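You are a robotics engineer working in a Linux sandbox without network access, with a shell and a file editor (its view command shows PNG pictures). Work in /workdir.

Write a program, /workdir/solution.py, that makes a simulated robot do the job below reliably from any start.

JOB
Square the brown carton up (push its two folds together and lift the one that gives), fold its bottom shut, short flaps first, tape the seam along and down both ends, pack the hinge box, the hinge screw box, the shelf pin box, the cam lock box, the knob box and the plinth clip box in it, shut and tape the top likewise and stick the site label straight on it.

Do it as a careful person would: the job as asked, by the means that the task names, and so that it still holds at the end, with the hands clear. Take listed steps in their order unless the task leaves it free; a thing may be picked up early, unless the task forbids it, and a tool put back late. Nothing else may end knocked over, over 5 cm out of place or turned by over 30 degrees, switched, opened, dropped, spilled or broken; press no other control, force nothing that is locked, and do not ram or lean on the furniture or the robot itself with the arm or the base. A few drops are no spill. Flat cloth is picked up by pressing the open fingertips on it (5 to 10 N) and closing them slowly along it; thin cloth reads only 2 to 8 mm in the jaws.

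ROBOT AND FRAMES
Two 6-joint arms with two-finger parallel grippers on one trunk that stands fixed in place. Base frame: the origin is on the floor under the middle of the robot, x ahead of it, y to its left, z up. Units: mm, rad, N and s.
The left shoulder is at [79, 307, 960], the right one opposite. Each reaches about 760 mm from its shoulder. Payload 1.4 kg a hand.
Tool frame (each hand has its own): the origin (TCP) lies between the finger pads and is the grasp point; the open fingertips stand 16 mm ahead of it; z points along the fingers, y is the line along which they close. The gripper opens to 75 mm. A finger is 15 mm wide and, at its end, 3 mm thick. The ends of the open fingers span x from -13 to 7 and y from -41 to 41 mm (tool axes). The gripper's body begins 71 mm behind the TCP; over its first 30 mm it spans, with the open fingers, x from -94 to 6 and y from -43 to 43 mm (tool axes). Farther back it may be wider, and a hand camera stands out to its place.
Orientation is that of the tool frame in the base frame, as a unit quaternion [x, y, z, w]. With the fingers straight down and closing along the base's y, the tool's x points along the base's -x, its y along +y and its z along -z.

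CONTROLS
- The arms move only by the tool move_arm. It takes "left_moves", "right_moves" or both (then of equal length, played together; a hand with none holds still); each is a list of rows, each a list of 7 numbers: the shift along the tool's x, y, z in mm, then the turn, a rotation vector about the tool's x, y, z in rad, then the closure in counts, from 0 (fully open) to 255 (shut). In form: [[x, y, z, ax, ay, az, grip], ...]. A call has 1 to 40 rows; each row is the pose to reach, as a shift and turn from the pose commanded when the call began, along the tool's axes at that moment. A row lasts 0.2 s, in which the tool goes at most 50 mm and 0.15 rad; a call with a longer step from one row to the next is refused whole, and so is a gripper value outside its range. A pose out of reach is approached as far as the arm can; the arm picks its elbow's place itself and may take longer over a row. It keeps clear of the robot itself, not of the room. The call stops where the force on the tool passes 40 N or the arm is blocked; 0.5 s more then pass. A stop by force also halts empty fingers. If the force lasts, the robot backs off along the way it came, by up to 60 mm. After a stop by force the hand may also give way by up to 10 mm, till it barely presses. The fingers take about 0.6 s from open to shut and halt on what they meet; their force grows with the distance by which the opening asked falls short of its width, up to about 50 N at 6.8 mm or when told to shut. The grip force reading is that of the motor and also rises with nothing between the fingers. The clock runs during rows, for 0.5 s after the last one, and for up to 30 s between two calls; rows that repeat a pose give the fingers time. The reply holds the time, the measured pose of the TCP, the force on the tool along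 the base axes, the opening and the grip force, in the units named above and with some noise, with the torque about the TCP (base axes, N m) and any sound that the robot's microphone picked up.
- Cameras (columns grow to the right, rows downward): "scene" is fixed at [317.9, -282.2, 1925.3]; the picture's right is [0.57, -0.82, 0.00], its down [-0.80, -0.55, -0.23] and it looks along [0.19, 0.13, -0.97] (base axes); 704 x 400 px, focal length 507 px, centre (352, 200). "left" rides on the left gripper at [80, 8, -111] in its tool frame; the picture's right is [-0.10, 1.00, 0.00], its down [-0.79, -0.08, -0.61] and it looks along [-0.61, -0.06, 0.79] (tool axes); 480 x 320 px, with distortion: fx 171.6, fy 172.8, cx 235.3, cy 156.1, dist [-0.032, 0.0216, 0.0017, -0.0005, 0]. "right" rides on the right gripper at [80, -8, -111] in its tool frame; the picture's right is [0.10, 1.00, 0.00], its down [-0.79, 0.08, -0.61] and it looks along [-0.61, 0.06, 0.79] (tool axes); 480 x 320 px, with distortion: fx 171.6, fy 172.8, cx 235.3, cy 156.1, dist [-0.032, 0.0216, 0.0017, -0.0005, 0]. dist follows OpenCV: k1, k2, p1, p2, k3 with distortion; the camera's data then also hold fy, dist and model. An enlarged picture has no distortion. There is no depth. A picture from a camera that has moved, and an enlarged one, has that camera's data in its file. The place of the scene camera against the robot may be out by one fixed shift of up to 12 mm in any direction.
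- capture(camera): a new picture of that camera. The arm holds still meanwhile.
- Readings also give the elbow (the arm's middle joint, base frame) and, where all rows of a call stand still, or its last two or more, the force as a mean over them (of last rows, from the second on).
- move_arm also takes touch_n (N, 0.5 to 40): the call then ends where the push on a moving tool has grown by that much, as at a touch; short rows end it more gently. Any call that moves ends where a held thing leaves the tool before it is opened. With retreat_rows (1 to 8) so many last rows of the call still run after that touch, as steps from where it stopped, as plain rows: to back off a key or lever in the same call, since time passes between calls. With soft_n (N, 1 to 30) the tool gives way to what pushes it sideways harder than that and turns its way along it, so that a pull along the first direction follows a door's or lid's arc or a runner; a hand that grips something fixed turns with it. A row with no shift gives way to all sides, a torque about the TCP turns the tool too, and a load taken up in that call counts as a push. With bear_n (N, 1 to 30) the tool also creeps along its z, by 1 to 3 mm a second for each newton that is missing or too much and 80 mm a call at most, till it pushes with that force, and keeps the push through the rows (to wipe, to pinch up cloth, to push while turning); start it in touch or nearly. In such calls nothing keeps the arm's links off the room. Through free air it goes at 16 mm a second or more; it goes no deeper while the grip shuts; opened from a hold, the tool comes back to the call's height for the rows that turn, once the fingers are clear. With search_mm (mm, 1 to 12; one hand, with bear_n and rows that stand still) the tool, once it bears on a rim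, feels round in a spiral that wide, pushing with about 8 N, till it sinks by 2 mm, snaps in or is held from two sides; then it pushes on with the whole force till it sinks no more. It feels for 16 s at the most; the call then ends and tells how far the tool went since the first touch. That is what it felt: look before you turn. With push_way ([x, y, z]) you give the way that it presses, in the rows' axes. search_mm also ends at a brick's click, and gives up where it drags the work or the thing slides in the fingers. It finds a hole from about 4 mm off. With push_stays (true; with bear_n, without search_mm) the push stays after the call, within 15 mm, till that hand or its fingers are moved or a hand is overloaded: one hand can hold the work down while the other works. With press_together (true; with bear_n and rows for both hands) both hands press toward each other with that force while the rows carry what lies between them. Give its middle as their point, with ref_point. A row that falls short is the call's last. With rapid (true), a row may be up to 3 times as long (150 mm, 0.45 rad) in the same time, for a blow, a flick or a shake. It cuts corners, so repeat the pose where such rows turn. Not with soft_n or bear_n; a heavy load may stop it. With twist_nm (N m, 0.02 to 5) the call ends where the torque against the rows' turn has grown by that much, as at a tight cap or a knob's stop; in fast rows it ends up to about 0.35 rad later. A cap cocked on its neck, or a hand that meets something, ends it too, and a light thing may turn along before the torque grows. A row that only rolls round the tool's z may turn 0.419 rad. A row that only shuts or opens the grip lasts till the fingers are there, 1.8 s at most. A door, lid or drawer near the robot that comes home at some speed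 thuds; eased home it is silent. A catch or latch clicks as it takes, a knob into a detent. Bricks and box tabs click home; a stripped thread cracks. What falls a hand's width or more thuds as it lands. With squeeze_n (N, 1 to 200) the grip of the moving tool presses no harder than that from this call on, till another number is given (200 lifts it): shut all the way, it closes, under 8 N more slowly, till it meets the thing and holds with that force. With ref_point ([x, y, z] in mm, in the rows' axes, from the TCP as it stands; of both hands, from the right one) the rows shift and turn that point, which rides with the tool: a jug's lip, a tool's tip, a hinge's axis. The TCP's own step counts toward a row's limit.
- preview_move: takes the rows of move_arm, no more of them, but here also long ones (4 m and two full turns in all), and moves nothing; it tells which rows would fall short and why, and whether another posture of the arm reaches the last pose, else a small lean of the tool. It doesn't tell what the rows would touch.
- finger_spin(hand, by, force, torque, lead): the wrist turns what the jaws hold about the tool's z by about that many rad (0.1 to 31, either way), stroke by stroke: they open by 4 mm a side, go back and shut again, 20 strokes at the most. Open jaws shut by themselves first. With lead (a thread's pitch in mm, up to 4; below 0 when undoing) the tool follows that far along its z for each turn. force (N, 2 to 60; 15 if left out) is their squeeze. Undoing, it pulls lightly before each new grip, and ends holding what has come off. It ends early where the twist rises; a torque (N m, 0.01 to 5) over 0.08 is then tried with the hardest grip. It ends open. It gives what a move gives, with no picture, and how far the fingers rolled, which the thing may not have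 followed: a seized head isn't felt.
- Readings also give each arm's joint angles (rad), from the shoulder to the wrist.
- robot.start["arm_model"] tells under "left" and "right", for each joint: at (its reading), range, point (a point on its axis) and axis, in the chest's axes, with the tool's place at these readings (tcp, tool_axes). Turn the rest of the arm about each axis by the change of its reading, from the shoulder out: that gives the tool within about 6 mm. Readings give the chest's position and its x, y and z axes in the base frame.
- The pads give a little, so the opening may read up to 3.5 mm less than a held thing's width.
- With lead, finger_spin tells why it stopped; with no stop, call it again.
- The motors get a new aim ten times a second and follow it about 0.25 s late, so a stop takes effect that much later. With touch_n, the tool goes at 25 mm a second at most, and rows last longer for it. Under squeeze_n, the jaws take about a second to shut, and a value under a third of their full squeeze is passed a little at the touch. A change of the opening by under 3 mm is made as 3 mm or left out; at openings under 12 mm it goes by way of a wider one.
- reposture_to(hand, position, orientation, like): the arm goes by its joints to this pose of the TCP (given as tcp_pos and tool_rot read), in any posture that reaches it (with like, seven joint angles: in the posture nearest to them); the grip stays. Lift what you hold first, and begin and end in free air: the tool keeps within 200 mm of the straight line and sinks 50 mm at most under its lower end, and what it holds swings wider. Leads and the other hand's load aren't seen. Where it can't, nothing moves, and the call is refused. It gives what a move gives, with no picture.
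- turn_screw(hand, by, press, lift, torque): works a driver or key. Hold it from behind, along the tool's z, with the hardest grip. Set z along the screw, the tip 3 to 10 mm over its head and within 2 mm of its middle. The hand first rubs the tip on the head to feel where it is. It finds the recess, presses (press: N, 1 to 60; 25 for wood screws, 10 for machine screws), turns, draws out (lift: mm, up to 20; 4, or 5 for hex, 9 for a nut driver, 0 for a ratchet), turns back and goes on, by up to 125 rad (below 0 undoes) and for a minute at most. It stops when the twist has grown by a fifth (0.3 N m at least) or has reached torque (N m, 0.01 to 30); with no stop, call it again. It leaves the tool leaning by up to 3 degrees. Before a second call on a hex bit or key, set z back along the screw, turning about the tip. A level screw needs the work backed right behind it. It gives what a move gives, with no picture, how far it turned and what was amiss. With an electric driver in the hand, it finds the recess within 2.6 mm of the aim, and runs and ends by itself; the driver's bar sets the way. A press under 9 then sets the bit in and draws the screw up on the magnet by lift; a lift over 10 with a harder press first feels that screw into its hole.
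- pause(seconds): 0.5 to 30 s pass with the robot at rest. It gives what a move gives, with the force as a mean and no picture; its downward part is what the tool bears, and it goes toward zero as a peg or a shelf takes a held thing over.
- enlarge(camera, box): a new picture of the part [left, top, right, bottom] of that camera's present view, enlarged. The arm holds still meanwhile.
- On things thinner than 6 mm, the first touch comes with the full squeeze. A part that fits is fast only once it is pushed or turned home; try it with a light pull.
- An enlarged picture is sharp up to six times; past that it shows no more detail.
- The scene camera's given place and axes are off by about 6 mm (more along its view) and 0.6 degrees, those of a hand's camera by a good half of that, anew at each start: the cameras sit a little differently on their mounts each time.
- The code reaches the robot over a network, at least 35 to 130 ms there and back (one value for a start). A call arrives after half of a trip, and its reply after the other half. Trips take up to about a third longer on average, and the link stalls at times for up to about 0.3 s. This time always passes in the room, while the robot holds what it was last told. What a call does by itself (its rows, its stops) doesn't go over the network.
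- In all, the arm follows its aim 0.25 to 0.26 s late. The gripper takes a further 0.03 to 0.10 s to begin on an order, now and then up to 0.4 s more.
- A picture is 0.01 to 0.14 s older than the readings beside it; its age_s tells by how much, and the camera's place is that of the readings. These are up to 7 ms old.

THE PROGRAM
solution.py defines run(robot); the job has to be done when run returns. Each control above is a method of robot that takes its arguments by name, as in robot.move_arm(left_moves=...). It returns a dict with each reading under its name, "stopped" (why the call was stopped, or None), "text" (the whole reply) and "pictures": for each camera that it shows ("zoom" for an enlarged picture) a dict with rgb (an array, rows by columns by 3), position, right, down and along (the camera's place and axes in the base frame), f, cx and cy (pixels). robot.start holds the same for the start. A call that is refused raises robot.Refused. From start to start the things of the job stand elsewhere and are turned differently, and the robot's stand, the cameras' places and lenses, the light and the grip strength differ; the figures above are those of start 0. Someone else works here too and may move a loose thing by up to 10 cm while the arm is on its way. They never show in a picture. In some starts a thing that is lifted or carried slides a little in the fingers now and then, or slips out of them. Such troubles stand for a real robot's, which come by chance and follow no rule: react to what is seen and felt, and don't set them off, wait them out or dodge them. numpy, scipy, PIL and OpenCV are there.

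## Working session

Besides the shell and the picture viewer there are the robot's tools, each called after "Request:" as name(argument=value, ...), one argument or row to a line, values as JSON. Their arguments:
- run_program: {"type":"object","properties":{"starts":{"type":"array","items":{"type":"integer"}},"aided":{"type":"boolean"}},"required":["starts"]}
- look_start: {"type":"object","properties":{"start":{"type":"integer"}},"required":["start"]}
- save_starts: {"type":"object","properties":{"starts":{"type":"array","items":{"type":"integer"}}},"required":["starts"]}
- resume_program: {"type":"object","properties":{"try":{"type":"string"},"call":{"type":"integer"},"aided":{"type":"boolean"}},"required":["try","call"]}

Start 0 reads:
clock: 0.0
left_tcp_pos: [296.3, 407.1, 954.1]
left_tool_rot: [-0.002, 1.0, 0.006, 0.001]
left_contact_force: [-0.4, 0.1, -1.1]
left_moment: [0.0, 0.01, 0.02]
left_finger_gap: 75.0
left_grasp_force: 0.1
left_joint angles: [-0.36, 0.106, 0.0, 1.817, 1.213, 1.581, -0.356]
left_elbow: [105.1, 317.1, 1223.1]
right_tcp_pos: [322.2, -227.8, 1016.3]
right_tool_rot: [0.002, 1.0, 0.003, -0.001]
right_contact_force: [-0.2, -0.5, -0.5]
right_moment: [0.01, -0.03, 0.0]
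right_finger_gap: 75.0
right_grasp_force: 0.1
right_joint angles: [0.229, 0.171, 0.0, 1.494, 1.477, 1.566, 0.23]
right_elbow: [122.8, -285.0, 1220.1]
chest position: [0.1, 0.0, 959.8]
chest axes: [[1.0, -0.0002, 0.0], [0.0002, 1.0, 0.0], [0.0, 0.0, 1.0]]
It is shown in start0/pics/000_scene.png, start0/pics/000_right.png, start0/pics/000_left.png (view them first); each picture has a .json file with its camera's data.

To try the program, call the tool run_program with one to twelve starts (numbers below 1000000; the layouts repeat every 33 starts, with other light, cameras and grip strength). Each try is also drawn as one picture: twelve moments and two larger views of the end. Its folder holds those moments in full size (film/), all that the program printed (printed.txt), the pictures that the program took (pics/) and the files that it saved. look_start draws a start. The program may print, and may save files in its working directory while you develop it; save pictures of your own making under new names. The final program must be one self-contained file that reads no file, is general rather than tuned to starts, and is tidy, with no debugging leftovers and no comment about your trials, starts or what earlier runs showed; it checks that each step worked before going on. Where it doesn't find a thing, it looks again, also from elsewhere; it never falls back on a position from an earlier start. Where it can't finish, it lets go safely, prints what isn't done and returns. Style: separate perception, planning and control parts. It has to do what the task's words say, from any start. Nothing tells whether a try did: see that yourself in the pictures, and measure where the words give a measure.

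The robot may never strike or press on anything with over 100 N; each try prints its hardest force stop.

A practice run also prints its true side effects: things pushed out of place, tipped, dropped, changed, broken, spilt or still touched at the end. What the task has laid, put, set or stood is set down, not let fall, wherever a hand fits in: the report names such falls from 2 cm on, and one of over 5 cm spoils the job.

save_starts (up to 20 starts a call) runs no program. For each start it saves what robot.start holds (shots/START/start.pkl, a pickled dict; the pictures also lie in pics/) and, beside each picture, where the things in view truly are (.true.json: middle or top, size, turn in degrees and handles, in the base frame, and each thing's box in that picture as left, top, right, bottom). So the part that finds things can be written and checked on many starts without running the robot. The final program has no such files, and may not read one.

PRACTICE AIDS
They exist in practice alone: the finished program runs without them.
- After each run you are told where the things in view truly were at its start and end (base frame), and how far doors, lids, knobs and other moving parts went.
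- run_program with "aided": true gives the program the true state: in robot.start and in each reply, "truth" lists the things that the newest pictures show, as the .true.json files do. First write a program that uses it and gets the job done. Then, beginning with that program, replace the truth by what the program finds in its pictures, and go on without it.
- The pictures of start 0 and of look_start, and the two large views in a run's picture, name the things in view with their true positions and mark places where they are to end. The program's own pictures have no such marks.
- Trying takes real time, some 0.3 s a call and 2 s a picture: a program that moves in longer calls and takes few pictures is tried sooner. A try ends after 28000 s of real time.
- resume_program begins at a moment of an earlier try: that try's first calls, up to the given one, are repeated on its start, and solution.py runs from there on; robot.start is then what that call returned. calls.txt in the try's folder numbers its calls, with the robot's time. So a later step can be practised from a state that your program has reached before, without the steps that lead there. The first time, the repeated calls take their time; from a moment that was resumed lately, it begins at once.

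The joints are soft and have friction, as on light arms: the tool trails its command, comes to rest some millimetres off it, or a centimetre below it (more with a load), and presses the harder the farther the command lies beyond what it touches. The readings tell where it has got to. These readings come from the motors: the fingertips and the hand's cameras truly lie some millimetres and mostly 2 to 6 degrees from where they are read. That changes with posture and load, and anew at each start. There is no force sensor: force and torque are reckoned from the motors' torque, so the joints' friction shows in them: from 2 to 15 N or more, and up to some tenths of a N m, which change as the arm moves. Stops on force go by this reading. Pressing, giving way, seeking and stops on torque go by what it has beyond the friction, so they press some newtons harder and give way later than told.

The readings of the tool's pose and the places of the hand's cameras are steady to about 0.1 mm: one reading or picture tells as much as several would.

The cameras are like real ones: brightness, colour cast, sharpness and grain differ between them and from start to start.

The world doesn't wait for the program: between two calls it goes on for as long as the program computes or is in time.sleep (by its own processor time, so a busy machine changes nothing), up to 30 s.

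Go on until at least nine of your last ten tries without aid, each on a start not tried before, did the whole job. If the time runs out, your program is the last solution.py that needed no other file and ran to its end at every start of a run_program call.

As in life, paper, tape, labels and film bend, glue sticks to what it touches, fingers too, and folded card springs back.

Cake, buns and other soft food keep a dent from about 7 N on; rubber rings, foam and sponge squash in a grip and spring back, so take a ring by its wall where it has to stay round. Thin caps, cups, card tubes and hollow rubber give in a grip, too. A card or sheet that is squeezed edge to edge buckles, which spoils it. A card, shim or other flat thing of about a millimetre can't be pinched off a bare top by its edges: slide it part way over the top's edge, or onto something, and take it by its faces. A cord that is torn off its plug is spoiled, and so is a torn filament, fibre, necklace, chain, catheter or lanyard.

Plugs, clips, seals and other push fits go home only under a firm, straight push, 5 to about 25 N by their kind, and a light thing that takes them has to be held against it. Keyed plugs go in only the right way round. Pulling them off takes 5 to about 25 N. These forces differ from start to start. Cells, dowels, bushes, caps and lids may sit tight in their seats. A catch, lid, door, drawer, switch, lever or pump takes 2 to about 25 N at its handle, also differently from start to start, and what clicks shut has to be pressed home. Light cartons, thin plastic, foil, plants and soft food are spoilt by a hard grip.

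```bash
cd /workdir; ls -laR . | head -50; nproc; free -g; python3 -V
```

```text
.:
total 16
drwxr-xr-x  4 agent agent 4096 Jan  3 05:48 .
drwxr-xr-x 22 root  root  4096 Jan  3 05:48 ..
drwxr-xr-x  2 agent agent 4096 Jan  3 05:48 pics
drwxr-xr-x  3 agent agent 4096 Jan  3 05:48 start0

./pics:
total 8
drwxr-xr-x 2 agent agent 4096 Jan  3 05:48 .
drwxr-xr-x 4 agent agent 4096 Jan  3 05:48 ..

./start0:
total 12
drwxr-xr-x 3 agent agent 4096 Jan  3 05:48 .
drwxr-xr-x 4 agent agent 4096 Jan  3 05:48 ..
drwxr-xr-x 2 agent agent 4096 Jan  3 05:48 pics

./start0/pics:
total 968
drwxr-xr-x 2 agent agent   4096 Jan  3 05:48 .
drwxr-xr-x 3 agent agent   4096 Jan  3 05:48 ..
-rw-r--r-- 1 agent agent    273 Jan  1  1970 000_left.json
-rw-r--r-- 1 agent agent 249506 Jan  1  1970 000_left.png
-rw-r--r-- 1 agent agent    272 Jan  1  1970 000_right.json
-rw-r--r-- 1 agent agent 253466 Jan  1  1970 000_right.png
-rw-r--r-- 1 agent agent    195 Jan  1  1970 000_scene.json
-rw-r--r-- 1 agent agent 463322 Jan  1  1970 000_scene.png
2
               total        used        free      shared  buff/cache   available
Mem:               3           0           3           0           0           3
Swap:              0           0           0
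Python 3.13.15
```

View /workdir/start0/pics/000_scene.png

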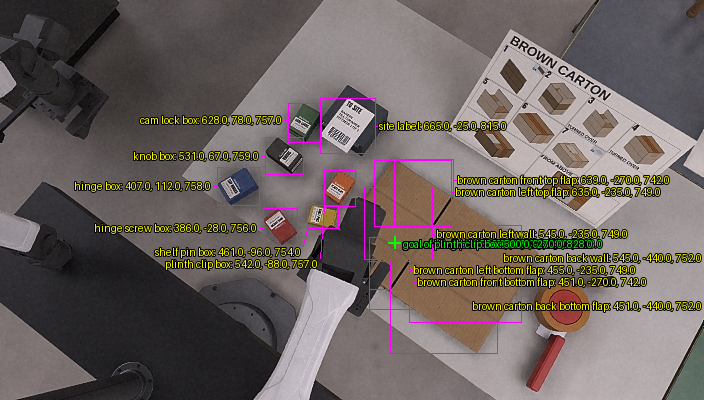

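View /workdir/start0/pics/000_right.png

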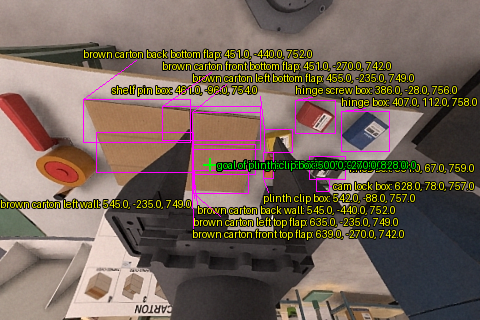

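View /workdir/start0/pics/000_left.png

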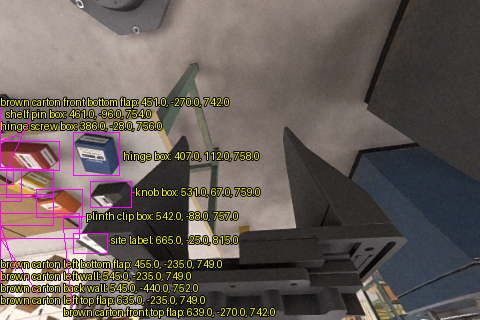

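Request:
save_starts(
  starts=[0,1,2,3,4,5,6,7,8,9,10,11,12,13,14,15,16,17,18,19],
)

```text
shots/0: start.pkl, pics/000_scene.true.json, pics/000_right.true.json, pics/000_left.true.json
shots/1: start.pkl, pics/000_scene.true.json, pics/000_right.true.json, pics/000_left.true.json
shots/2: start.pkl, pics/000_scene.true.json, pics/000_right.true.json, pics/000_left.true.json
shots/3: start.pkl, pics/000_scene.true.json, pics/000_right.true.json, pics/000_left.true.json
shots/4: start.pkl, pics/000_scene.true.json, pics/000_right.true.json, pics/000_left.true.json
shots/5: start.pkl, pics/000_scene.true.json, pics/000_right.true.json, pics/000_left.true.json
shots/6: start.pkl, pics/000_scene.true.json, pics/000_right.true.json, pics/000_left.true.json
shots/7: start.pkl, pics/000_scene.true.json, pics/000_right.true.json, pics/000_left.true.json
shots/8: start.pkl, pics/000_scene.true.json, pics/000_right.true.json, pics/000_left.true.json
shots/9: start.pkl, pics/000_scene.true.json, pics/000_right.true.json, pics/000_left.true.json
shots/10: start.pkl, pics/000_scene.true.json, pics/000_right.true.json, pics/000_left.true.json
shots/11: start.pkl, pics/000_scene.true.json, pics/000_right.true.json, pics/000_left.true.json
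shots/12: start.pkl, pics/000_scene.true.json, pics/000_right.true.json, pics/000_left.true.json
shots/13: start.pkl, pics/000_scene.true.json, pics/000_right.true.json, pics/000_left.true.json
shots/14: start.pkl, pics/000_scene.true.json, pics/000_right.true.json, pics/000_left.true.json
shots/15: start.pkl, pics/000_scene.true.json, pics/000_right.true.json, pics/000_left.true.json
shots/16: start.pkl, pics/000_scene.true.json, pics/000_right.true.json, pics/000_left.true.json
shots/17: start.pkl, pics/000_scene.true.json, pics/000_right.true.json, pics/000_left.true.json
shots/18: start.pkl, pics/000_scene.true.json, pics/000_right.true.json, pics/000_left.true.json
shots/19: start.pkl, pics/000_scene.true.json, pics/000_right.true.json, pics/000_left.true.json
```

```bash
cd /workdir; cat start0/pics/*.json; pip list 2>/dev/null
```

```text
{"position": [216.9, 413.4, 1066.1], "right": [0.0943, 0.9955, 0.0139], "down": [0.7849, -0.0829, 0.614], "along": [0.6124, -0.047, -0.7891], "f": 171.6, "cx": 235.3, "cy": 156.1, "fy": 172.8, "dist": [-0.032, 0.0216, 0.0017, -0.0005, 0], "model": "radial", "age_s": 0.034}{"position": [241.8, -237.2, 1126.9], "right": [-0.095, 0.9955, 0.0059], "down": [0.7866, 0.0714, 0.6132], "along": [0.61, 0.0629, -0.7899], "f": 171.6, "cx": 235.3, "cy": 156.1, "fy": 172.8, "dist": [-0.032, 0.0216, 0.0017, -0.0005, 0], "model": "radial", "age_s": 0.036}{"position": [317.9, -282.2, 1925.3], "right": [0.5688, -0.8224, 0.0], "down": [-0.8009, -0.554, -0.2273], "along": [0.187, 0.1293, -0.9738], "f": 506.6, "cx": 352.0, "cy": 200.0, "age_s": 0.034}
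```

```bash
cd /workdir; ls shots/0 shots/0/pics; cat shots/0/pics/000_scene.true.json; python3 -c "
import pickle
d=pickle.load(open('shots/0/start.pkl','rb'))
for k,v in d.items():
    if k=='pictures':
        for c,p in v.items(): print(c,{a:(b if a!='rgb' else b.shape) for a,b in p.items()})
    else: print(k,v)
"; python3 -c "
import numpy, scipy, cv2, PIL; print(numpy.__version__, scipy.__version__, cv2.__version__, PIL.__version__)
import matplotlib"
```

```text
shots/0:
pics
start.pkl

shots/0/pics:
000_left.json
000_left.png
000_left.true.json
000_right.json
000_right.png
000_right.true.json
000_scene.json
000_scene.png
000_scene.true.json
{"time_s": 0.0, "things": [{"name": "hinge box", "centre": [407.0, 112.0, 758.0], "size": [52.0, 78.0, 36.0], "yaw": -112.0, "tilt": 0, "foot_top_z": [740.0, 776.0], "box": [217, 167, 259, 205]}, {"name": "brown carton inside", "top": [500.0, -270.0, 828.0], "size": [228.0, 158.0], "yaw": -90.0}, {"name": "hinge screw box", "centre": [386.0, -28.0, 756.0], "size": [46.0, 70.0, 32.0], "yaw": 164.0, "tilt": 0, "foot_top_z": [740.0, 772.0], "box": [263, 208, 297, 245]}, {"name": "shelf pin box", "centre": [461.0, -96.0, 754.0], "size": [42.0, 62.0, 28.0], "yaw": -159.0, "tilt": 0, "foot_top_z": [740.0, 768.0], "box": [307, 205, 338, 228]}, {"name": "cam lock box", "centre": [628.0, 78.0, 757.0], "size": [50.0, 74.0, 34.0], "yaw": -86.0, "tilt": 0, "foot_top_z": [740.0, 774.0], "box": [288, 103, 321, 142]}, {"name": "knob box", "centre": [531.0, 67.0, 759.0], "size": [46.0, 76.0, 38.0], "yaw": -2.0, "tilt": 0, "foot_top_z": [740.0, 778.0], "box": [265, 137, 303, 174]}, {"name": "plinth clip box", "centre": [542.0, -88.0, 757.0], "size": [44.0, 68.0, 34.0], "yaw": -89.0, "tilt": 0, "foot_top_z": [740.0, 774.0], "box": [324, 170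, 355, 206]}, {"name": "site label", "centre": [665.0, -25.0, 815.0], "size": [76.0, 114.0, 0.0], "yaw": -90.0, "tilt": 0, "foot_top_z": [814.0, 816.0], "box": [320, 98, 375, 153]}, {"name": "brown carton left bottom flap", "centre": [455.0, -235.0, 749.0], "handles": [[420.0, -262.0, 750.0]], "moves": "turns", "axis": [0.0, -1.0, 0.03], "pivot": [498.0, -235.0, 749.0], "now": 0.0, "shut_open": [90.0, 0.0], "box": [369, 237, 409, 289]}, {"name": "brown carton front bottom flap", "centre": [451.0, -270.0, 742.0], "handles": [[416.0, -231.0, 742.0]], "moves": "turns", "axis": [0.0, 1.0, 0.0], "pivot": [494.0, -270.0, 742.0], "now": 0.0, "shut_open": [90.0, 0.0], "box": [369, 261, 413, 309]}, {"name": "brown carton left wall", "centre": [545.0, -235.0, 749.0], "moves": "turns", "axis": [-1.0, 0.0, 0.0], "pivot": [545.0, -320.0, 750.0], "now": 2.0, "shut_open": [90.0, 0.0], "box": [364, 187, 432, 259]}, {"name": "brown carton back bottom flap", "centre": [451.0, -440.0, 752.0], "handles": [[416.0, -479.0, 752.0]], "moves": "turns", "axis": [0.0, -1.0, 0.0], "pivot": [494.0, -440.0, 752.0], "now": 0.0, "shut_open": [90.0, 0.0], "box": [390, 261, 497, 353]}, {"name": "brown carton back wall", "centre": [545.0, -440.0, 752.0], "moves": "turns", "axis": [-1.0, 0.0, 0.0], "pivot": [545.0, -560.0, 750.0], "now": 178.0, "shut_open": [90.0, 0.0], "box": [409, 225, 521, 322]}, {"name": "brown carton left top flap", "centre": [635.0, -235.0, 749.0], "handles": [[670.0, -235.0, 749.0]], "moves": "turns", "axis": [0.0, 1.0, -0.03], "pivot": [592.0, -235.0, 749.0], "now": 0.0, "shut_open": [90.0, 0.0], "box": [374, 160, 451, 226]}, {"name": "brown carton front top flap", "centre": [639.0, -270.0, 742.0], "handles": [[674.0, -270.0, 742.0]], "moves": "turns", "axis": [0.0, -1.0, 0.0], "pivot":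 [596.0, -270.0, 742.0], "now": 0.0, "shut_open": [90.0, 0.0], "box": [394, 159, 453, 225]}]}stopped None
text clock: 0.0
left_tcp_pos: [296.3, 407.1, 954.1]
left_tool_rot: [-0.002, 1.0, 0.006, 0.001]
left_contact_force: [-0.4, 0.1, -1.1]
left_moment: [0.0, 0.01, 0.02]
left_finger_gap: 75.0
left_grasp_force: 0.1
left_joint angles: [-0.36, 0.106, 0.0, 1.817, 1.213, 1.581, -0.356]
left_elbow: [105.1, 317.1, 1223.1]
right_tcp_pos: [322.2, -227.8, 1016.3]
right_tool_rot: [0.002, 1.0, 0.003, -0.001]
right_contact_force: [-0.2, -0.5, -0.5]
right_moment: [0.01, -0.03, 0.0]
right_finger_gap: 75.0
right_grasp_force: 0.1
right_joint angles: [0.229, 0.171, 0.0, 1.494, 1.477, 1.566, 0.23]
right_elbow: [122.8, -285.0, 1220.1]
chest position: [0.1, 0.0, 959.8]
chest axes: [[1.0, -0.0002, 0.0], [0.0002, 1.0, 0.0], [0.0, 0.0, 1.0]]
clock 0.0
left_tcp_pos [296.3, 407.1, 954.1]
left_tool_rot [-0.002, 1.0, 0.006, 0.001]
left_contact_force [-0.4, 0.1, -1.1]
left_moment [0.0, 0.01, 0.02]
left_finger_gap 75.0
left_grasp_force 0.1
left_joint angles [-0.36, 0.106, 0.0, 1.817, 1.213, 1.581, -0.356]
left_elbow [105.1, 317.1, 1223.1]
right_tcp_pos [322.2, -227.8, 1016.3]
right_tool_rot [0.002, 1.0, 0.003, -0.001]
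right_contact_force [-0.2, -0.5, -0.5]
right_moment [0.01, -0.03, 0.0]
right_finger_gap 75.0
right_grasp_force 0.1
right_joint angles [0.229, 0.171, 0.0, 1.494, 1.477, 1.566, 0.23]
right_elbow [122.8, -285.0, 1220.1]
chest position [0.1, 0.0, 959.8]
chest axes [[1.0, -0.0002, 0.0], [0.0002, 1.0, 0.0], [0.0, 0.0, 1.0]]
scene {'position': array([ 317.9, -282.2, 1925.3]), 'right': array([ 0.5688, -0.8224,  0.    ]), 'down': array([-0.8009, -0.554 , -0.2273]), 'along': array([ 0.187 ,  0.1293, -0.9738]), 'f': 506.6, 'cx': 352.0, 'cy': 200.0, 'age_s': 0.034, 'rgb': (400, 704, 3)}
right {'position': array([ 241.8, -237.2, 1126.9]), 'right': array([-0.095 ,  0.9955,  0.0059]), 'down': array([0.7866, 0.0714, 0.6132]), 'along': array([ 0.61  ,  0.0629, -0.7899]), 'f': 171.6, 'cx': 235.3, 'cy': 156.1, 'fy': 172.8, 'dist': array([-0.032 ,  0.0216,  0.0017, -0.0005,  0.    ]), 'model': 'radial', 'age_s': 0.036, 'rgb': (320, 480, 3)}
left {'position': array([ 216.9,  413.4, 1066.1]), 'right': array([0.0943, 0.9955, 0.0139]), 'down': array([ 0.7849, -0.0829,  0.614 ]), 'along': array([ 0.6124, -0.047 , -0.7891]), 'f': 171.6, 'cx': 235.3, 'cy': 156.1, 'fy': 172.8, 'dist': array([-0.032 ,  0.0216,  0.0017, -0.0005,  0.    ]), 'model': 'radial', 'age_s': 0.034, 'rgb': (320, 480, 3)}
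arm_model {'left': {'at': [-0.35936, 0.10612, 0.0, 1.81636, 1.213, 1.58179, -0.35622], 'range': [[-2.58309, 3.01942], [-1.53589, 2.05949], [0.0, 0.0], [0.03491, 3.05433], [-1.53589, 1.53589], [0.03491, 3.10669], [-2.05949, 2.05949]], 'point': [[60.0, 300.0, -40.9], [78.7, 307.0, 0.0], [78.7, 307.0, 0.0], [104.9, 316.9, 262.5], [339.6, 405.0, 234.4], [377.0, 419.1, 160.7], [340.0, 405.6, 125.1]], 'axis': [[0.0, 0.0, -1.0], [-0.3518, 0.9361, 0.0], [0.0, 0.0, 0.0], [-0.3518, 0.9361, 0.0], [-0.3518, 0.9361, 0.0], [0.9361, 0.3517, 0.0061], [-0.0018, -0.0125, 0.9999]], 'slides': [False, False, False, False, False, False, False], 'tcp': [296.3, 407.1, -5.9], 'tool_axes': [[-1.0, -0.0033, -0.0018], [-0.0033, 0.9999, 0.0125], [0.0018, 0.0125, -0.9999]]}, 'right': {'at': [0.22864, 0.17157, 0.0, 1.49418, 1.47602, 1.56556, 0.23108], 'range': [[-2.58309, 3.01942], [-1.53589, 2.05949], [0.0, 0.0], [0.03491, 3.05433], [-1.53589, 1.53589], [0.03491, 3.10669], [-2.05949, 2.05949]], 'point': [[60.0, -300.0, -40.9], [79.5, -295.4, 0.0], [79.5, -295.4, 0.0], [123.4, -285.2, 260.1], [366.5, -228.6, 296.6], [404.9, -219.7, 222.6], [366.4, -228.5, 187.3]], 'axis': [[0.0, 0.0, 1.0], [-0.2267, 0.974, 0.0], [0.0, 0.0, 0.0], [-0.2267, 0.974, 0.0], [-0.2267, 0.974, 0.0], [-0.974, -0.2267, 0.0002], [-0.0013, 0.005, -1.0]], 'slides': [False, False, False, False, False, False, False], 'tcp': [322.2, -227.7, 56.4], 'tool_axes': [[-1.0, 0.0024, 0.0013], [0.0024, 1.0, 0.005], [-0.0013, 0.005, -1.0]]}}
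2.3.5 1.16.1 4.12.0 12.3.0Traceback (most recent call last):
  File "<string>", line 3, in <module>
    import matplotlib
ModuleNotFoundError: No module named 'matplotlib'
```

```bash
cd /workdir; cat > montage.py <<'E'
import sys,cv2,numpy as np
def mont(files,cols,out,scale=1.0,labels=True):
    ims=[cv2.imread(f) for f in files]
    ims=[cv2.resize(i,None,fx=scale,fy=scale,interpolation=cv2.INTER_AREA if scale<1 else cv2.INTER_CUBIC) for i in ims]
    h=max(i.shape[0] for i in ims); w=max(i.shape[1] for i in ims)
    rows=(len(ims)+cols-1)//cols
    M=np.zeros((rows*h,cols*w,3),np.uint8)
    for k,i in enumerate(ims):
        i=i.copy()
        if labels: cv2.putText(i,files[k][-28:],(3,12),cv2.FONT_HERSHEY_SIMPLEX,0.4,(0,255,255),1)
        M[k//cols*h:k//cols*h+i.shape[0],k%cols*w:k%cols*w+i.shape[1]]=i
    cv2.imwrite(out,M)
if __name__=='__main__':
    mont(sys.argv[4:],int(sys.argv[2]),sys.argv[1],float(sys.argv[3]))
E
python3 montage.py /tmp/m.png 3 0.9 shots/{0,1,2,3,4,5,6,7,8,9,10,11}/pics/000_scene.png
python3 - <<'E'
import json,pickle
for s in range(20):
    t=json.load(open(f'shots/{s}/pics/000_scene.true.json'))
    d=pickle.load(open(f'shots/{s}/start.pkl','rb'))
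    print('---',s,d['pictures']['scene']['position'],d['pictures']['scene']['f'],d['chest position'],d['chest axes'][0],d['left_tcp_pos'],d['right_tcp_pos'])
    for x in t['things']:
        if 'flap' in x['name'] : continue
        print('  ',x['name'],x.get('centre',x.get('top')),x.get('size'),x.get('yaw'),x.get('axis'),x.get('pivot'),x.get('now'))
E
```

```text
--- 0 [ 317.9 -282.2 1925.3] 506.6 [0.1, 0.0, 959.8] [1.0, -0.0002, 0.0] [296.3, 407.1, 954.1] [322.2, -227.8, 1016.3]
   hinge box [407.0, 112.0, 758.0] [52.0, 78.0, 36.0] -112.0 None None None
   brown carton inside [500.0, -270.0, 828.0] [228.0, 158.0] -90.0 None None None
   hinge screw box [386.0, -28.0, 756.0] [46.0, 70.0, 32.0] 164.0 None None None
   shelf pin box [461.0, -96.0, 754.0] [42.0, 62.0, 28.0] -159.0 None None None
   cam lock box [628.0, 78.0, 757.0] [50.0, 74.0, 34.0] -86.0 None None None
   knob box [531.0, 67.0, 759.0] [46.0, 76.0, 38.0] -2.0 None None None
   plinth clip box [542.0, -88.0, 757.0] [44.0, 68.0, 34.0] -89.0 None None None
   site label [665.0, -25.0, 815.0] [76.0, 114.0, 0.0] -90.0 None None None
   brown carton left wall [545.0, -235.0, 749.0] None None [-1.0, 0.0, 0.0] [545.0, -320.0, 750.0] 2.0
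   brown carton back wall [545.0, -440.0, 752.0] None None [-1.0, 0.0, 0.0] [545.0, -560.0, 750.0] 178.0
--- 1 [ 255.5 -321.7 1758.7] 393.1 [0.0, 0.0, 959.9] [1.0, -0.0002, 0.0] [294.0, 159.2, 1016.7] [266.8, -53.9, 957.3]
   brown carton [385.0, -95.0, 742.0] [240.0, 101.0, 4.0] -93.0 None None None
   hinge box [336.0, 270.0, 758.0] [52.0, 78.0, 36.0] -89.0 None None None
   brown carton inside [340.0, -92.0, 828.0] [228.0, 158.0] -93.0 None None None
   hinge screw box [264.0, 112.0, 756.0] [46.0, 70.0, 32.0] 108.0 None None None
   shelf pin box [404.0, 91.0, 754.0] [42.0, 62.0, 28.0] -110.0 None None None
   cam lock box [299.0, 385.0, 757.0] [50.0, 74.0, 34.0] -45.0 None None None
   knob box [438.0, 189.0, 759.0] [46.0, 76.0, 38.0] 79.0 None None None
   plinth clip box [453.0, 321.0, 757.0] [44.0, 68.0, 34.0] -178.0 None None None
   site label [574.0, 140.0, 815.0] [76.0, 114.0, 0.0] -70.0 None None None
   brown carton left wall [387.0, -60.0, 749.0] None None [-1.0, 0.05, 0.0] [382.0, -145.0, 750.0] 2.0
   brown carton back wall [376.0, -264.0, 752.0] None None [-1.0, 0.05, 0.0] [370.0, -384.0, 750.0] 178.0
--- 2 [ 240.4  -48.5 1915.5] 549.5 [0.1, -0.0, 960.0] [1.0, -0.0002, 0.0] [287.9, 423.0, 956.8] [335.0, -207.9, 957.1]
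   brown carton [481.0, -240.0, 742.0] [240.0, 101.0, 4.0] -76.0 None None None
   hinge box [548.0, 54.0, 758.0] [52.0, 78.0, 36.0] -91.0 None None None
   brown carton inside [437.0, -250.0, 828.0] [228.0, 158.0] -76.0 None None None
   hinge screw box [421.0, 53.0, 756.0] [46.0, 70.0, 32.0] 4.0 None None None
   shelf pin box [445.0, -51.0, 754.0] [42.0, 62.0, 28.0] 4.0 None None None
   cam lock box [676.0, 164.0, 757.0] [50.0, 74.0, 34.0] 67.0 None None None
   knob box [525.0, 242.0, 759.0] [46.0, 76.0, 38.0] 78.0 None None None
   plinth clip box [547.0, -47.0, 757.0] [44.0, 68.0, 34.0] 71.0 None None None
   site label [668.0, 19.0, 815.0] [76.0, 114.0, 0.0] -98.0 None None None
   brown carton left wall [472.0, -205.0, 749.0] None None [-0.97, -0.23, 0.0] [492.0, -288.0, 750.0] 2.0
   brown carton back wall [521.0, -405.0, 752.0] None None [-0.97, -0.23, 0.0] [549.0, -521.0, 750.0] 178.0
--- 3 [ 360.1  218.4 1839.5] 375.8 [0.0, 0.1, 960.0] [1.0, -0.0002, 0.0] [294.0, 412.8, 957.6] [299.5, -257.6, 957.7]
   brown carton [518.0, -265.0, 742.0] [240.0, 101.0, 4.0] -86.0 None None None
   hinge box [443.0, 200.0, 758.0] [52.0, 78.0, 36.0] -129.0 None None None
   brown carton inside [473.0, -268.0, 828.0] [228.0, 158.0] -86.0 None None None
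   hinge screw box [398.0, 26.0, 756.0] [46.0, 70.0, 32.0] -151.0 None None None
   shelf pin box [428.0, -93.0, 754.0] [42.0, 62.0, 28.0] -96.0 None None None
   cam lock box [556.0, 168.0, 757.0] [50.0, 74.0, 34.0] -64.0 None None None
   knob box [546.0, 57.0, 759.0] [46.0, 76.0, 38.0] -117.0 None None None
   plinth clip box [525.0, -75.0, 757.0] [44.0, 68.0, 34.0] -117.0 None None None
   site label [726.0, -72.0, 815.0] [76.0, 114.0, 0.0] -62.0 None None None
   brown carton left wall [516.0, -230.0, 749.0] None None [-1.0, -0.07, 0.0] [521.0, -315.0, 750.0] 2.0
   brown carton back wall [529.0, -434.0, 752.0] None None [-1.0, -0.07, 0.0] [537.0, -554.0, 750.0] 178.0
--- 4 [  99.8  478.9 1671.3] 382.7 [-0.0, 0.0, 960.1] [1.0, -0.0002, 0.0] [277.6, 445.5, 955.1] [283.6, -176.7, 1012.8]
   brown carton [477.0, -218.0, 742.0] [240.0, 101.0, 4.0] -90.0 None None None
   hinge box [575.0, 232.0, 758.0] [52.0, 78.0, 36.0] 59.0 None None None
   brown carton inside [432.0, -218.0, 828.0] [228.0, 158.0] -90.0 None None None
   hinge screw box [467.0, 20.0, 756.0] [46.0, 70.0, 32.0] 159.0 None None None
   shelf pin box [348.0, 40.0, 754.0] [42.0, 62.0, 28.0] 98.0 None None None
   cam lock box [464.0, 226.0, 757.0] [50.0, 74.0, 34.0] 9.0 None None None
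   knob box [354.0, 206.0, 759.0] [46.0, 76.0, 38.0] 80.0 None None None
   plinth clip box [454.0, 121.0, 757.0] [44.0, 68.0, 34.0] -38.0 None None None
   site label [616.0, 72.0, 815.0] [76.0, 114.0, 0.0] -103.0 None None None
   brown carton left wall [477.0, -183.0, 749.0] None None [-1.0, 0.0, 0.0] [477.0, -268.0, 750.0] 2.0
   brown carton back wall [477.0, -388.0, 752.0] None None [-1.0, 0.0, 0.0] [477.0, -508.0, 750.0] 178.0
--- 5 [  69.7 -521.5 2147. ] 549.5 [-0.1, 0.1, 960.1] [1.0, -0.0002, 0.0] [310.4, 123.7, 958.7] [320.6, -91.7, 959.0]
   brown carton [491.0, -179.0, 742.0] [240.0, 101.0, 4.0] -87.0 None None None
   hinge box [349.0, 276.0, 758.0] [52.0, 78.0, 36.0] 18.0 None None None
   brown carton inside [446.0, -181.0, 828.0] [228.0, 158.0] -87.0 None None None
   hinge screw box [313.0, 66.0, 756.0] [46.0, 70.0, 32.0] 134.0 None None None
   shelf pin box [443.0, 217.0, 754.0] [42.0, 62.0, 28.0] -127.0 None None None
   cam lock box [551.0, 258.0, 757.0] [50.0, 74.0, 34.0] -156.0 None None None
   knob box [423.0, 130.0, 759.0] [46.0, 76.0, 38.0] -94.0 None None None
   plinth clip box [450.0, 45.0, 757.0] [44.0, 68.0, 34.0] 151.0 None None None
   site label [556.0, 46.0, 815.0] [76.0, 114.0, 0.0] -104.0 None None None
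   brown carton left wall [489.0, -144.0, 749.0] None None [-1.0, -0.05, 0.0] [493.0, -229.0, 750.0] 2.0
   label feeder [582.0, 40.0, 777.0] [120.0, 118.0, 75.0] -104.0 None None None
--- 6 [ 237.4 -347.3 1844.9] 506.9 [-0.1, 0.0, 960.0] [1.0, -0.0002, 0.0] [267.2, 452.5, 1004.7] [308.8, -126.3, 958.5]
   brown carton [459.0, -214.0, 742.0] [240.0, 101.0, 4.0] -100.0 None None None
   hinge box [340.0, 280.0, 758.0] [52.0, 78.0, 36.0] -74.0 None None None
   brown carton inside [415.0, -207.0, 828.0] [228.0, 158.0] -100.0 None None None
   hinge screw box [466.0, 149.0, 756.0] [46.0, 70.0, 32.0] -168.0 None None None
   shelf pin box [394.0, 94.0, 754.0] [42.0, 62.0, 28.0] 2.0 None None None
   cam lock box [480.0, 8.0, 757.0] [50.0, 74.0, 34.0] 107.0 None None None
   knob box [643.0, 168.0, 759.0] [46.0, 76.0, 38.0] 159.0 None None None
   plinth clip box [318.0, 106.0, 757.0] [44.0, 68.0, 34.0] 102.0 None None None
   site label [610.0, 3.0, 815.0] [76.0, 114.0, 0.0] -55.0 None None None
   brown carton left wall [465.0, -180.0, 749.0] None None [-0.99, 0.17, 0.0] [450.0, -263.0, 750.0] 2.0
   brown carton back wall [430.0, -382.0, 752.0] None None [-0.99, 0.17, 0.0] [410.0, -500.0, 750.0] 178.0
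--- 7 [ 235.2 -231.1 1811. ] 442.4 [0.0, 0.0, 959.9] [1.0, -0.0002, 0.0] [290.6, 163.2, 1022.8] [265.0, -65.9, 978.5]
   brown carton [411.0, -120.0, 742.0] [240.0, 101.0, 4.0] -90.0 None None None
   hinge box [405.0, 319.0, 758.0] [52.0, 78.0, 36.0] -64.0 None None None
   brown carton inside [366.0, -120.0, 828.0] [228.0, 158.0] -90.0 None None None
   hinge screw box [342.0, 158.0, 756.0] [46.0, 70.0, 32.0] 165.0 None None None
   shelf pin box [289.0, 64.0, 754.0] [42.0, 62.0, 28.0] 177.0 None None None
   cam lock box [524.0, 317.0, 757.0] [50.0, 74.0, 34.0] -144.0 None None None
   knob box [295.0, 280.0, 759.0] [46.0, 76.0, 38.0] 122.0 None None None
   plinth clip box [437.0, 108.0, 757.0] [44.0, 68.0, 34.0] -72.0 None None None
   site label [580.0, 127.0, 815.0] [76.0, 114.0, 0.0] -111.0 None None None
   brown carton left wall [411.0, -85.0, 749.0] None None [-1.0, 0.01, 0.0] [410.0, -170.0, 750.0] 2.0
   brown carton back wall [410.0, -290.0, 752.0] None None [-1.0, 0.01, 0.0] [409.0, -410.0, 750.0] 178.0
--- 8 [ 230.8  197.4 1806. ] 309.8 [0.0, 0.1, 959.9] [1.0, -0.0002, 0.0] [263.4, 464.8, 982.9] [348.0, -183.8, 957.1]
   brown carton [458.0, -141.0, 742.0] [240.0, 101.0, 4.0] -69.0 None None None
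   hinge box [373.0, 278.0, 758.0] [52.0, 78.0, 36.0] 46.0 None None None
   brown carton inside [417.0, -157.0, 828.0] [228.0, 158.0] -69.0 None None None
   hinge screw box [375.0, 152.0, 756.0] [46.0, 70.0, 32.0] 43.0 None None None
   shelf pin box [346.0, 41.0, 754.0] [42.0, 62.0, 28.0] -177.0 None None None
   cam lock box [499.0, 262.0, 757.0] [50.0, 74.0, 34.0] 135.0 None None None
   knob box [540.0, 157.0, 759.0] [46.0, 76.0, 38.0] -104.0 None None None
   plinth clip box [502.0, 60.0, 757.0] [44.0, 68.0, 34.0] -76.0 None None None
   site label [648.0, 104.0, 815.0] [76.0, 114.0, 0.0] -82.0 None None None
   brown carton left wall [446.0, -108.0, 749.0] None None [-0.93, -0.36, 0.0] [476.0, -188.0, 750.0] 2.0
   brown carton back wall [519.0, -300.0, 752.0] None None [-0.93, -0.36, 0.0] [561.0, -412.0, 750.0] 178.0
--- 9 [-119.2 -901.  1425.4] 545.7 [0.1, 0.0, 960.0] [1.0, -0.0002, 0.0] [290.1, 418.9, 957.2] [307.7, -247.5, 957.6]
   brown carton [442.0, -228.0, 742.0] [240.0, 101.0, 4.0] -89.0 None None None
   hinge box [271.0, 116.0, 758.0] [52.0, 78.0, 36.0] -73.0 None None None
   brown carton inside [397.0, -228.0, 828.0] [228.0, 158.0] -89.0 None None None
   hinge screw box [285.0, -12.0, 756.0] [46.0, 70.0, 32.0] -115.0 None None None
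   shelf pin box [494.0, 142.0, 754.0] [42.0, 62.0, 28.0] -174.0 None None None
   cam lock box [344.0, 218.0, 757.0] [50.0, 74.0, 34.0] 39.0 None None None
   knob box [385.0, 34.0, 759.0] [46.0, 76.0, 38.0] -104.0 None None None
   plinth clip box [427.0, -55.0, 757.0] [44.0, 68.0, 34.0] 93.0 None None None
   site label [541.0, 4.0, 815.0] [76.0, 114.0, 0.0] -92.0 None None None
   brown carton left wall [441.0, -192.0, 749.0] None None [-1.0, -0.02, 0.0] [443.0, -277.0, 750.0] 2.0
   brown carton back wall [445.0, -397.0, 752.0] None None [-1.0, -0.02, 0.0] [447.0, -517.0, 750.0] 178.0
--- 10 [ 266.2 -167.9 1919.4] 525.6 [0.0, -0.1, 960.0] [1.0, -0.0002, 0.0] [300.5, 400.1, 955.9] [338.2, -260.9, 957.7]
   brown carton [495.0, -270.0, 742.0] [240.0, 101.0, 4.0] -90.0 None None None
   hinge box [407.0, 81.0, 758.0] [52.0, 78.0, 36.0] -171.0 None None None
   brown carton inside [450.0, -270.0, 828.0] [228.0, 158.0] -90.0 None None None
   hinge screw box [382.0, -9.0, 756.0] [46.0, 70.0, 32.0] -92.0 None None None
   shelf pin box [344.0, -81.0, 754.0] [42.0, 62.0, 28.0] -53.0 None None None
   cam lock box [517.0, 96.0, 757.0] [50.0, 74.0, 34.0] -121.0 None None None
   knob box [492.0, -9.0, 759.0] [46.0, 76.0, 38.0] -92.0 None None None
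   plinth clip box [492.0, -88.0, 757.0] [44.0, 68.0, 34.0] -89.0 None None None
   site label [615.0, -25.0, 815.0] [76.0, 114.0, 0.0] -90.0 None None None
   brown carton left wall [495.0, -235.0, 749.0] None None [-1.0, 0.0, 0.0] [495.0, -320.0, 750.0] 2.0
   brown carton back wall [495.0, -440.0, 752.0] None None [-1.0, 0.0, 0.0] [495.0, -560.0, 750.0] 178.0
--- 11 [ 105.6 -111.  2221.5] 549.5 [-0.1, 0.1, 960.1] [1.0, -0.0002, 0.0] [248.5, 480.9, 1014.7] [310.4, -121.9, 957.5]
   brown carton [468.0, -124.0, 742.0] [240.0, 101.0, 4.0] -77.0 None None None
   hinge box [343.0, 317.0, 758.0] [52.0, 78.0, 36.0] -158.0 None None None
   brown carton inside [424.0, -133.0, 828.0] [228.0, 158.0] -77.0 None None None
   hinge screw box [368.0, 219.0, 756.0] [46.0, 70.0, 32.0] -72.0 None None None
   shelf pin box [297.0, 101.0, 754.0] [42.0, 62.0, 28.0] -90.0 None None None
   cam lock box [467.0, 202.0, 757.0] [50.0, 74.0, 34.0] -28.0 None None None
   knob box [518.0, 332.0, 759.0] [46.0, 76.0, 38.0] 1.0 None None None
   plinth clip box [416.0, 58.0, 757.0] [44.0, 68.0, 34.0] 125.0 None None None
   site label [562.0, 189.0, 815.0] [76.0, 114.0, 0.0] -89.0 None None None
   brown carton left wall [460.0, -89.0, 749.0] None None [-0.98, -0.22, 0.0] [479.0, -172.0, 750.0] 2.0
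   brown carton back wall [505.0, -289.0, 752.0] None None [-0.98, -0.22, 0.0] [532.0, -406.0, 750.0] 178.0
--- 12 [  75.2  169.9 2193.4] 549.5 [-0.1, -0.0, 960.1] [1.0, -0.0002, 0.0] [275.4, 448.9, 986.5] [352.5, -172.5, 957.1]
   brown carton [507.0, -183.0, 742.0] [240.0, 101.0, 4.0] -64.0 None None None
   hinge box [573.0, 121.0, 758.0] [52.0, 78.0, 36.0] 58.0 None None None
   brown carton inside [467.0, -203.0, 828.0] [228.0, 158.0] -64.0 None None None
   hinge screw box [445.0, 152.0, 756.0] [46.0, 70.0, 32.0] 109.0 None None None
   shelf pin box [409.0, 41.0, 754.0] [42.0, 62.0, 28.0] -112.0 None None None
   cam lock box [467.0, 262.0, 757.0] [50.0, 74.0, 34.0] -78.0 None None None
   knob box [531.0, 6.0, 759.0] [46.0, 76.0, 38.0] 102.0 None None None
   plinth clip box [650.0, 257.0, 757.0] [44.0, 68.0, 34.0] 68.0 None None None
   site label [727.0, -18.0, 815.0] [76.0, 114.0, 0.0] -58.0 None None None
   brown carton left wall [492.0, -152.0, 749.0] None None [-0.9, -0.44, 0.0] [529.0, -228.0, 750.0] 2.0
   brown carton back wall [582.0, -335.0, 752.0] None None [-0.9, -0.44, 0.0] [635.0, -443.0, 750.0] 178.0
--- 13 [  53.  -166.6 2152.6] 549.5 [0.2, -0.2, 959.8] [1.0, -0.0002, 0.0] [269.7, 42.3, 958.0] [305.6, -249.4, 1004.7]
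   brown carton [395.0, -220.0, 742.0] [240.0, 101.0, 4.0] -90.0 None None None
   hinge box [438.0, 201.0, 758.0] [52.0, 78.0, 36.0] 6.0 None None None
   brown carton inside [350.0, -220.0, 828.0] [228.0, 158.0] -90.0 None None None
   hinge screw box [255.0, 36.0, 756.0] [46.0, 70.0, 32.0] -116.0 None None None
   shelf pin box [282.0, -38.0, 754.0] [42.0, 62.0, 28.0] -89.0 None None None
   cam lock box [386.0, 72.0, 757.0] [50.0, 74.0, 34.0] 141.0 None None None
   knob box [291.0, 173.0, 759.0] [46.0, 76.0, 38.0] -16.0 None None None
   plinth clip box [392.0, -38.0, 757.0] [44.0, 68.0, 34.0] -89.0 None None None
   site label [515.0, 25.0, 815.0] [76.0, 114.0, 0.0] -90.0 None None None
   brown carton left wall [395.0, -185.0, 749.0] None None [-1.0, 0.0, 0.0] [395.0, -270.0, 750.0] 2.0
   brown carton back wall [395.0, -390.0, 752.0] None None [-1.0, 0.0, 0.0] [395.0, -510.0, 750.0] 178.0
--- 14 [ 275.6  234.8 1811.9] 376.5 [0.0, -0.1, 960.0] [1.0, -0.0002, 0.0] [285.5, 428.6, 1015.4] [316.7, -234.9, 998.7]
   brown carton [543.0, -229.0, 742.0] [240.0, 101.0, 4.0] -100.0 None None None
   hinge box [550.0, 87.0, 758.0] [52.0, 78.0, 36.0] 39.0 None None None
   brown carton inside [499.0, -221.0, 828.0] [228.0, 158.0] -100.0 None None None
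   hinge screw box [407.0, -43.0, 756.0] [46.0, 70.0, 32.0] -27.0 None None None
   shelf pin box [427.0, 45.0, 754.0] [42.0, 62.0, 28.0] -85.0 None None None
   cam lock box [732.0, 103.0, 757.0] [50.0, 74.0, 34.0] -158.0 None None None
   knob box [546.0, -20.0, 759.0] [46.0, 76.0, 38.0] 63.0 None None None
   plinth clip box [458.0, 199.0, 757.0] [44.0, 68.0, 34.0] -160.0 None None None
   site label [691.0, -26.0, 815.0] [76.0, 114.0, 0.0] -105.0 None None None
   brown carton left wall [550.0, -195.0, 749.0] None None [-0.98, 0.18, 0.0] [534.0, -278.0, 750.0] 2.0
   brown carton back wall [512.0, -396.0, 752.0] None None [-0.98, 0.18, 0.0] [491.0, -514.0, 750.0] 178.0
--- 15 [ 243.5  -94.2 1860.5] 549.5 [0.2, 0.1, 960.0] [1.0, -0.0002, 0.0] [346.4, 187.9, 957.3] [310.6, -123.0, 957.9]
   brown carton [445.0, -120.0, 742.0] [240.0, 101.0, 4.0] -90.0 None None None
   hinge box [309.0, 264.0, 758.0] [52.0, 78.0, 36.0] 123.0 None None None
   brown carton inside [400.0, -120.0, 828.0] [228.0, 158.0] -90.0 None None None
   hinge screw box [440.0, 311.0, 756.0] [46.0, 70.0, 32.0] 75.0 None None None
   shelf pin box [317.0, 40.0, 754.0] [42.0, 62.0, 28.0] -16.0 None None None
   cam lock box [345.0, 163.0, 757.0] [50.0, 74.0, 34.0] -34.0 None None None
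   knob box [442.0, 141.0, 759.0] [46.0, 76.0, 38.0] -92.0 None None None
   plinth clip box [455.0, 44.0, 757.0] [44.0, 68.0, 34.0] -126.0 None None None
   site label [565.0, 125.0, 815.0] [76.0, 114.0, 0.0] -90.0 None None None
   brown carton left wall [445.0, -85.0, 749.0] None None [-1.0, 0.0, 0.0] [445.0, -170.0, 750.0] 2.0
   brown carton back wall [445.0, -290.0, 752.0] None None [-1.0, 0.0, 0.0] [445.0, -410.0, 750.0] 178.0
   label feeder [591.0, 125.0, 777.0] [120.0, 118.0, 75.0] -90.0 None None None
--- 16 [ 114.7 -434.4 1822. ] 549.5 [0.0, -0.2, 960.0] [1.0, -0.0002, 0.0] [271.6, 31.2, 958.0] [332.8, -211.1, 957.5]
   brown carton [506.0, -263.0, 742.0] [240.0, 101.0, 4.0] -71.0 None None None
   hinge box [368.0, 70.0, 758.0] [52.0, 78.0, 36.0] -89.0 None None None
   brown carton inside [464.0, -277.0, 828.0] [228.0, 158.0] -71.0 None None None
   hinge screw box [667.0, 41.0, 756.0] [46.0, 70.0, 32.0] -113.0 None None None
   shelf pin box [409.0, 185.0, 754.0] [42.0, 62.0, 28.0] 67.0 None None None
   cam lock box [520.0, 141.0, 757.0] [50.0, 74.0, 34.0] -74.0 None None None
   knob box [460.0, -74.0, 759.0] [46.0, 76.0, 38.0] 67.0 None None None
   plinth clip box [342.0, -32.0, 757.0] [44.0, 68.0, 34.0] -31.0 None None None
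   site label [672.0, -73.0, 815.0] [76.0, 114.0, 0.0] -95.0 None None None
   brown carton left wall [495.0, -229.0, 749.0] None None [-0.95, -0.32, 0.0] [522.0, -310.0, 750.0] 2.0
   brown carton back wall [560.0, -424.0, 752.0] None None [-0.95, -0.32, 0.0] [598.0, -537.0, 750.0] 178.0
--- 17 [ 109.5 -373.8 1817.6] 549.5 [-0.0, -0.0, 960.0] [1.0, -0.0002, 0.0] [270.4, 36.9, 958.9] [319.3, -231.1, 958.3]
   hinge box [295.0, 4.0, 758.0] [52.0, 78.0, 36.0] -2.0 None None None
   brown carton inside [423.0, -253.0, 828.0] [228.0, 158.0] -98.0 None None None
   hinge screw box [313.0, 170.0, 756.0] [46.0, 70.0, 32.0] -57.0 None None None
   shelf pin box [395.0, -95.0, 754.0] [42.0, 62.0, 28.0] 96.0 None None None
   cam lock box [392.0, 70.0, 757.0] [50.0, 74.0, 34.0] -88.0 None None None
   knob box [392.0, -9.0, 759.0] [46.0, 76.0, 38.0] -92.0 None None None
   plinth clip box [408.0, 165.0, 757.0] [44.0, 68.0, 34.0] -151.0 None None None
   site label [515.0, -25.0, 815.0] [76.0, 114.0, 0.0] -90.0 None None None
   brown carton left wall [472.0, -224.0, 749.0] None None [-0.99, 0.14, 0.0] [460.0, -309.0, 750.0] 2.0
   brown carton back wall [444.0, -427.0, 752.0] None None [-0.99, 0.14, 0.0] [428.0, -546.0, 750.0] 178.0
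   label feeder [541.0, -25.0, 777.0] [120.0, 118.0, 75.0] -90.0 None None None
--- 18 [  54.4   -7.9 1750.5] 501.1 [0.3, -0.0, 960.0] [1.0, -0.0002, 0.0] [261.2, 76.4, 1012.8] [370.9, -230.5, 956.6]
   brown carton [341.0, -184.0, 742.0] [240.0, 101.0, 4.0] -97.0 None None None
   hinge box [475.0, 243.0, 758.0] [52.0, 78.0, 36.0] 13.0 None None None
   brown carton inside [297.0, -179.0, 828.0] [228.0, 158.0] -97.0 None None None
   hinge screw box [308.0, 283.0, 756.0] [46.0, 70.0, 32.0] -134.0 None None None
   shelf pin box [281.0, 28.0, 754.0] [42.0, 62.0, 28.0] -76.0 None None None
   cam lock box [323.0, 178.0, 757.0] [50.0, 74.0, 34.0] -85.0 None None None
   knob box [421.0, 137.0, 759.0] [46.0, 76.0, 38.0] -129.0 None None None
   plinth clip box [428.0, -1.0, 757.0] [44.0, 68.0, 34.0] 60.0 None None None
   site label [550.0, 93.0, 815.0] [76.0, 114.0, 0.0] -85.0 None None None
   brown carton left wall [346.0, -149.0, 749.0] None None [-0.99, 0.13, 0.0] [335.0, -234.0, 750.0] 2.0
   brown carton back wall [320.0, -353.0, 752.0] None None [-0.99, 0.13, 0.0] [305.0, -472.0, 750.0] 178.0
--- 19 [ 186.  -537.6 2140. ] 549.5 [0.1, 0.2, 960.1] [1.0, -0.0002, 0.0] [304.6, 134.3, 958.5] [345.6, -189.8, 957.8]
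   brown carton [471.0, -203.0, 742.0] [240.0, 101.0, 4.0] -70.0 None None None
   hinge box [372.0, 243.0, 758.0] [52.0, 78.0, 36.0] 164.0 None None None
   brown carton inside [429.0, -218.0, 828.0] [228.0, 158.0] -70.0 None None None
   hinge screw box [403.0, 86.0, 756.0] [46.0, 70.0, 32.0] -88.0 None None None
   shelf pin box [334.0, -41.0, 754.0] [42.0, 62.0, 28.0] -96.0 None None None
   cam lock box [506.0, 233.0, 757.0] [50.0, 74.0, 34.0] -103.0 None None None
   knob box [551.0, 89.0, 759.0] [46.0, 76.0, 38.0] -97.0 None None None
   plinth clip box [519.0, -8.0, 757.0] [44.0, 68.0, 34.0] 110.0 None None None
   site label [662.0, 26.0, 815.0] [76.0, 114.0, 0.0] -67.0 None None None
   brown carton left wall [459.0, -170.0, 749.0] None None [-0.94, -0.35, 0.0] [489.0, -250.0, 750.0] 2.0
   brown carton back wall [530.0, -362.0, 752.0] None None [-0.94, -0.35, 0.0] [572.0, -475.0, 750.0] 178.0
```

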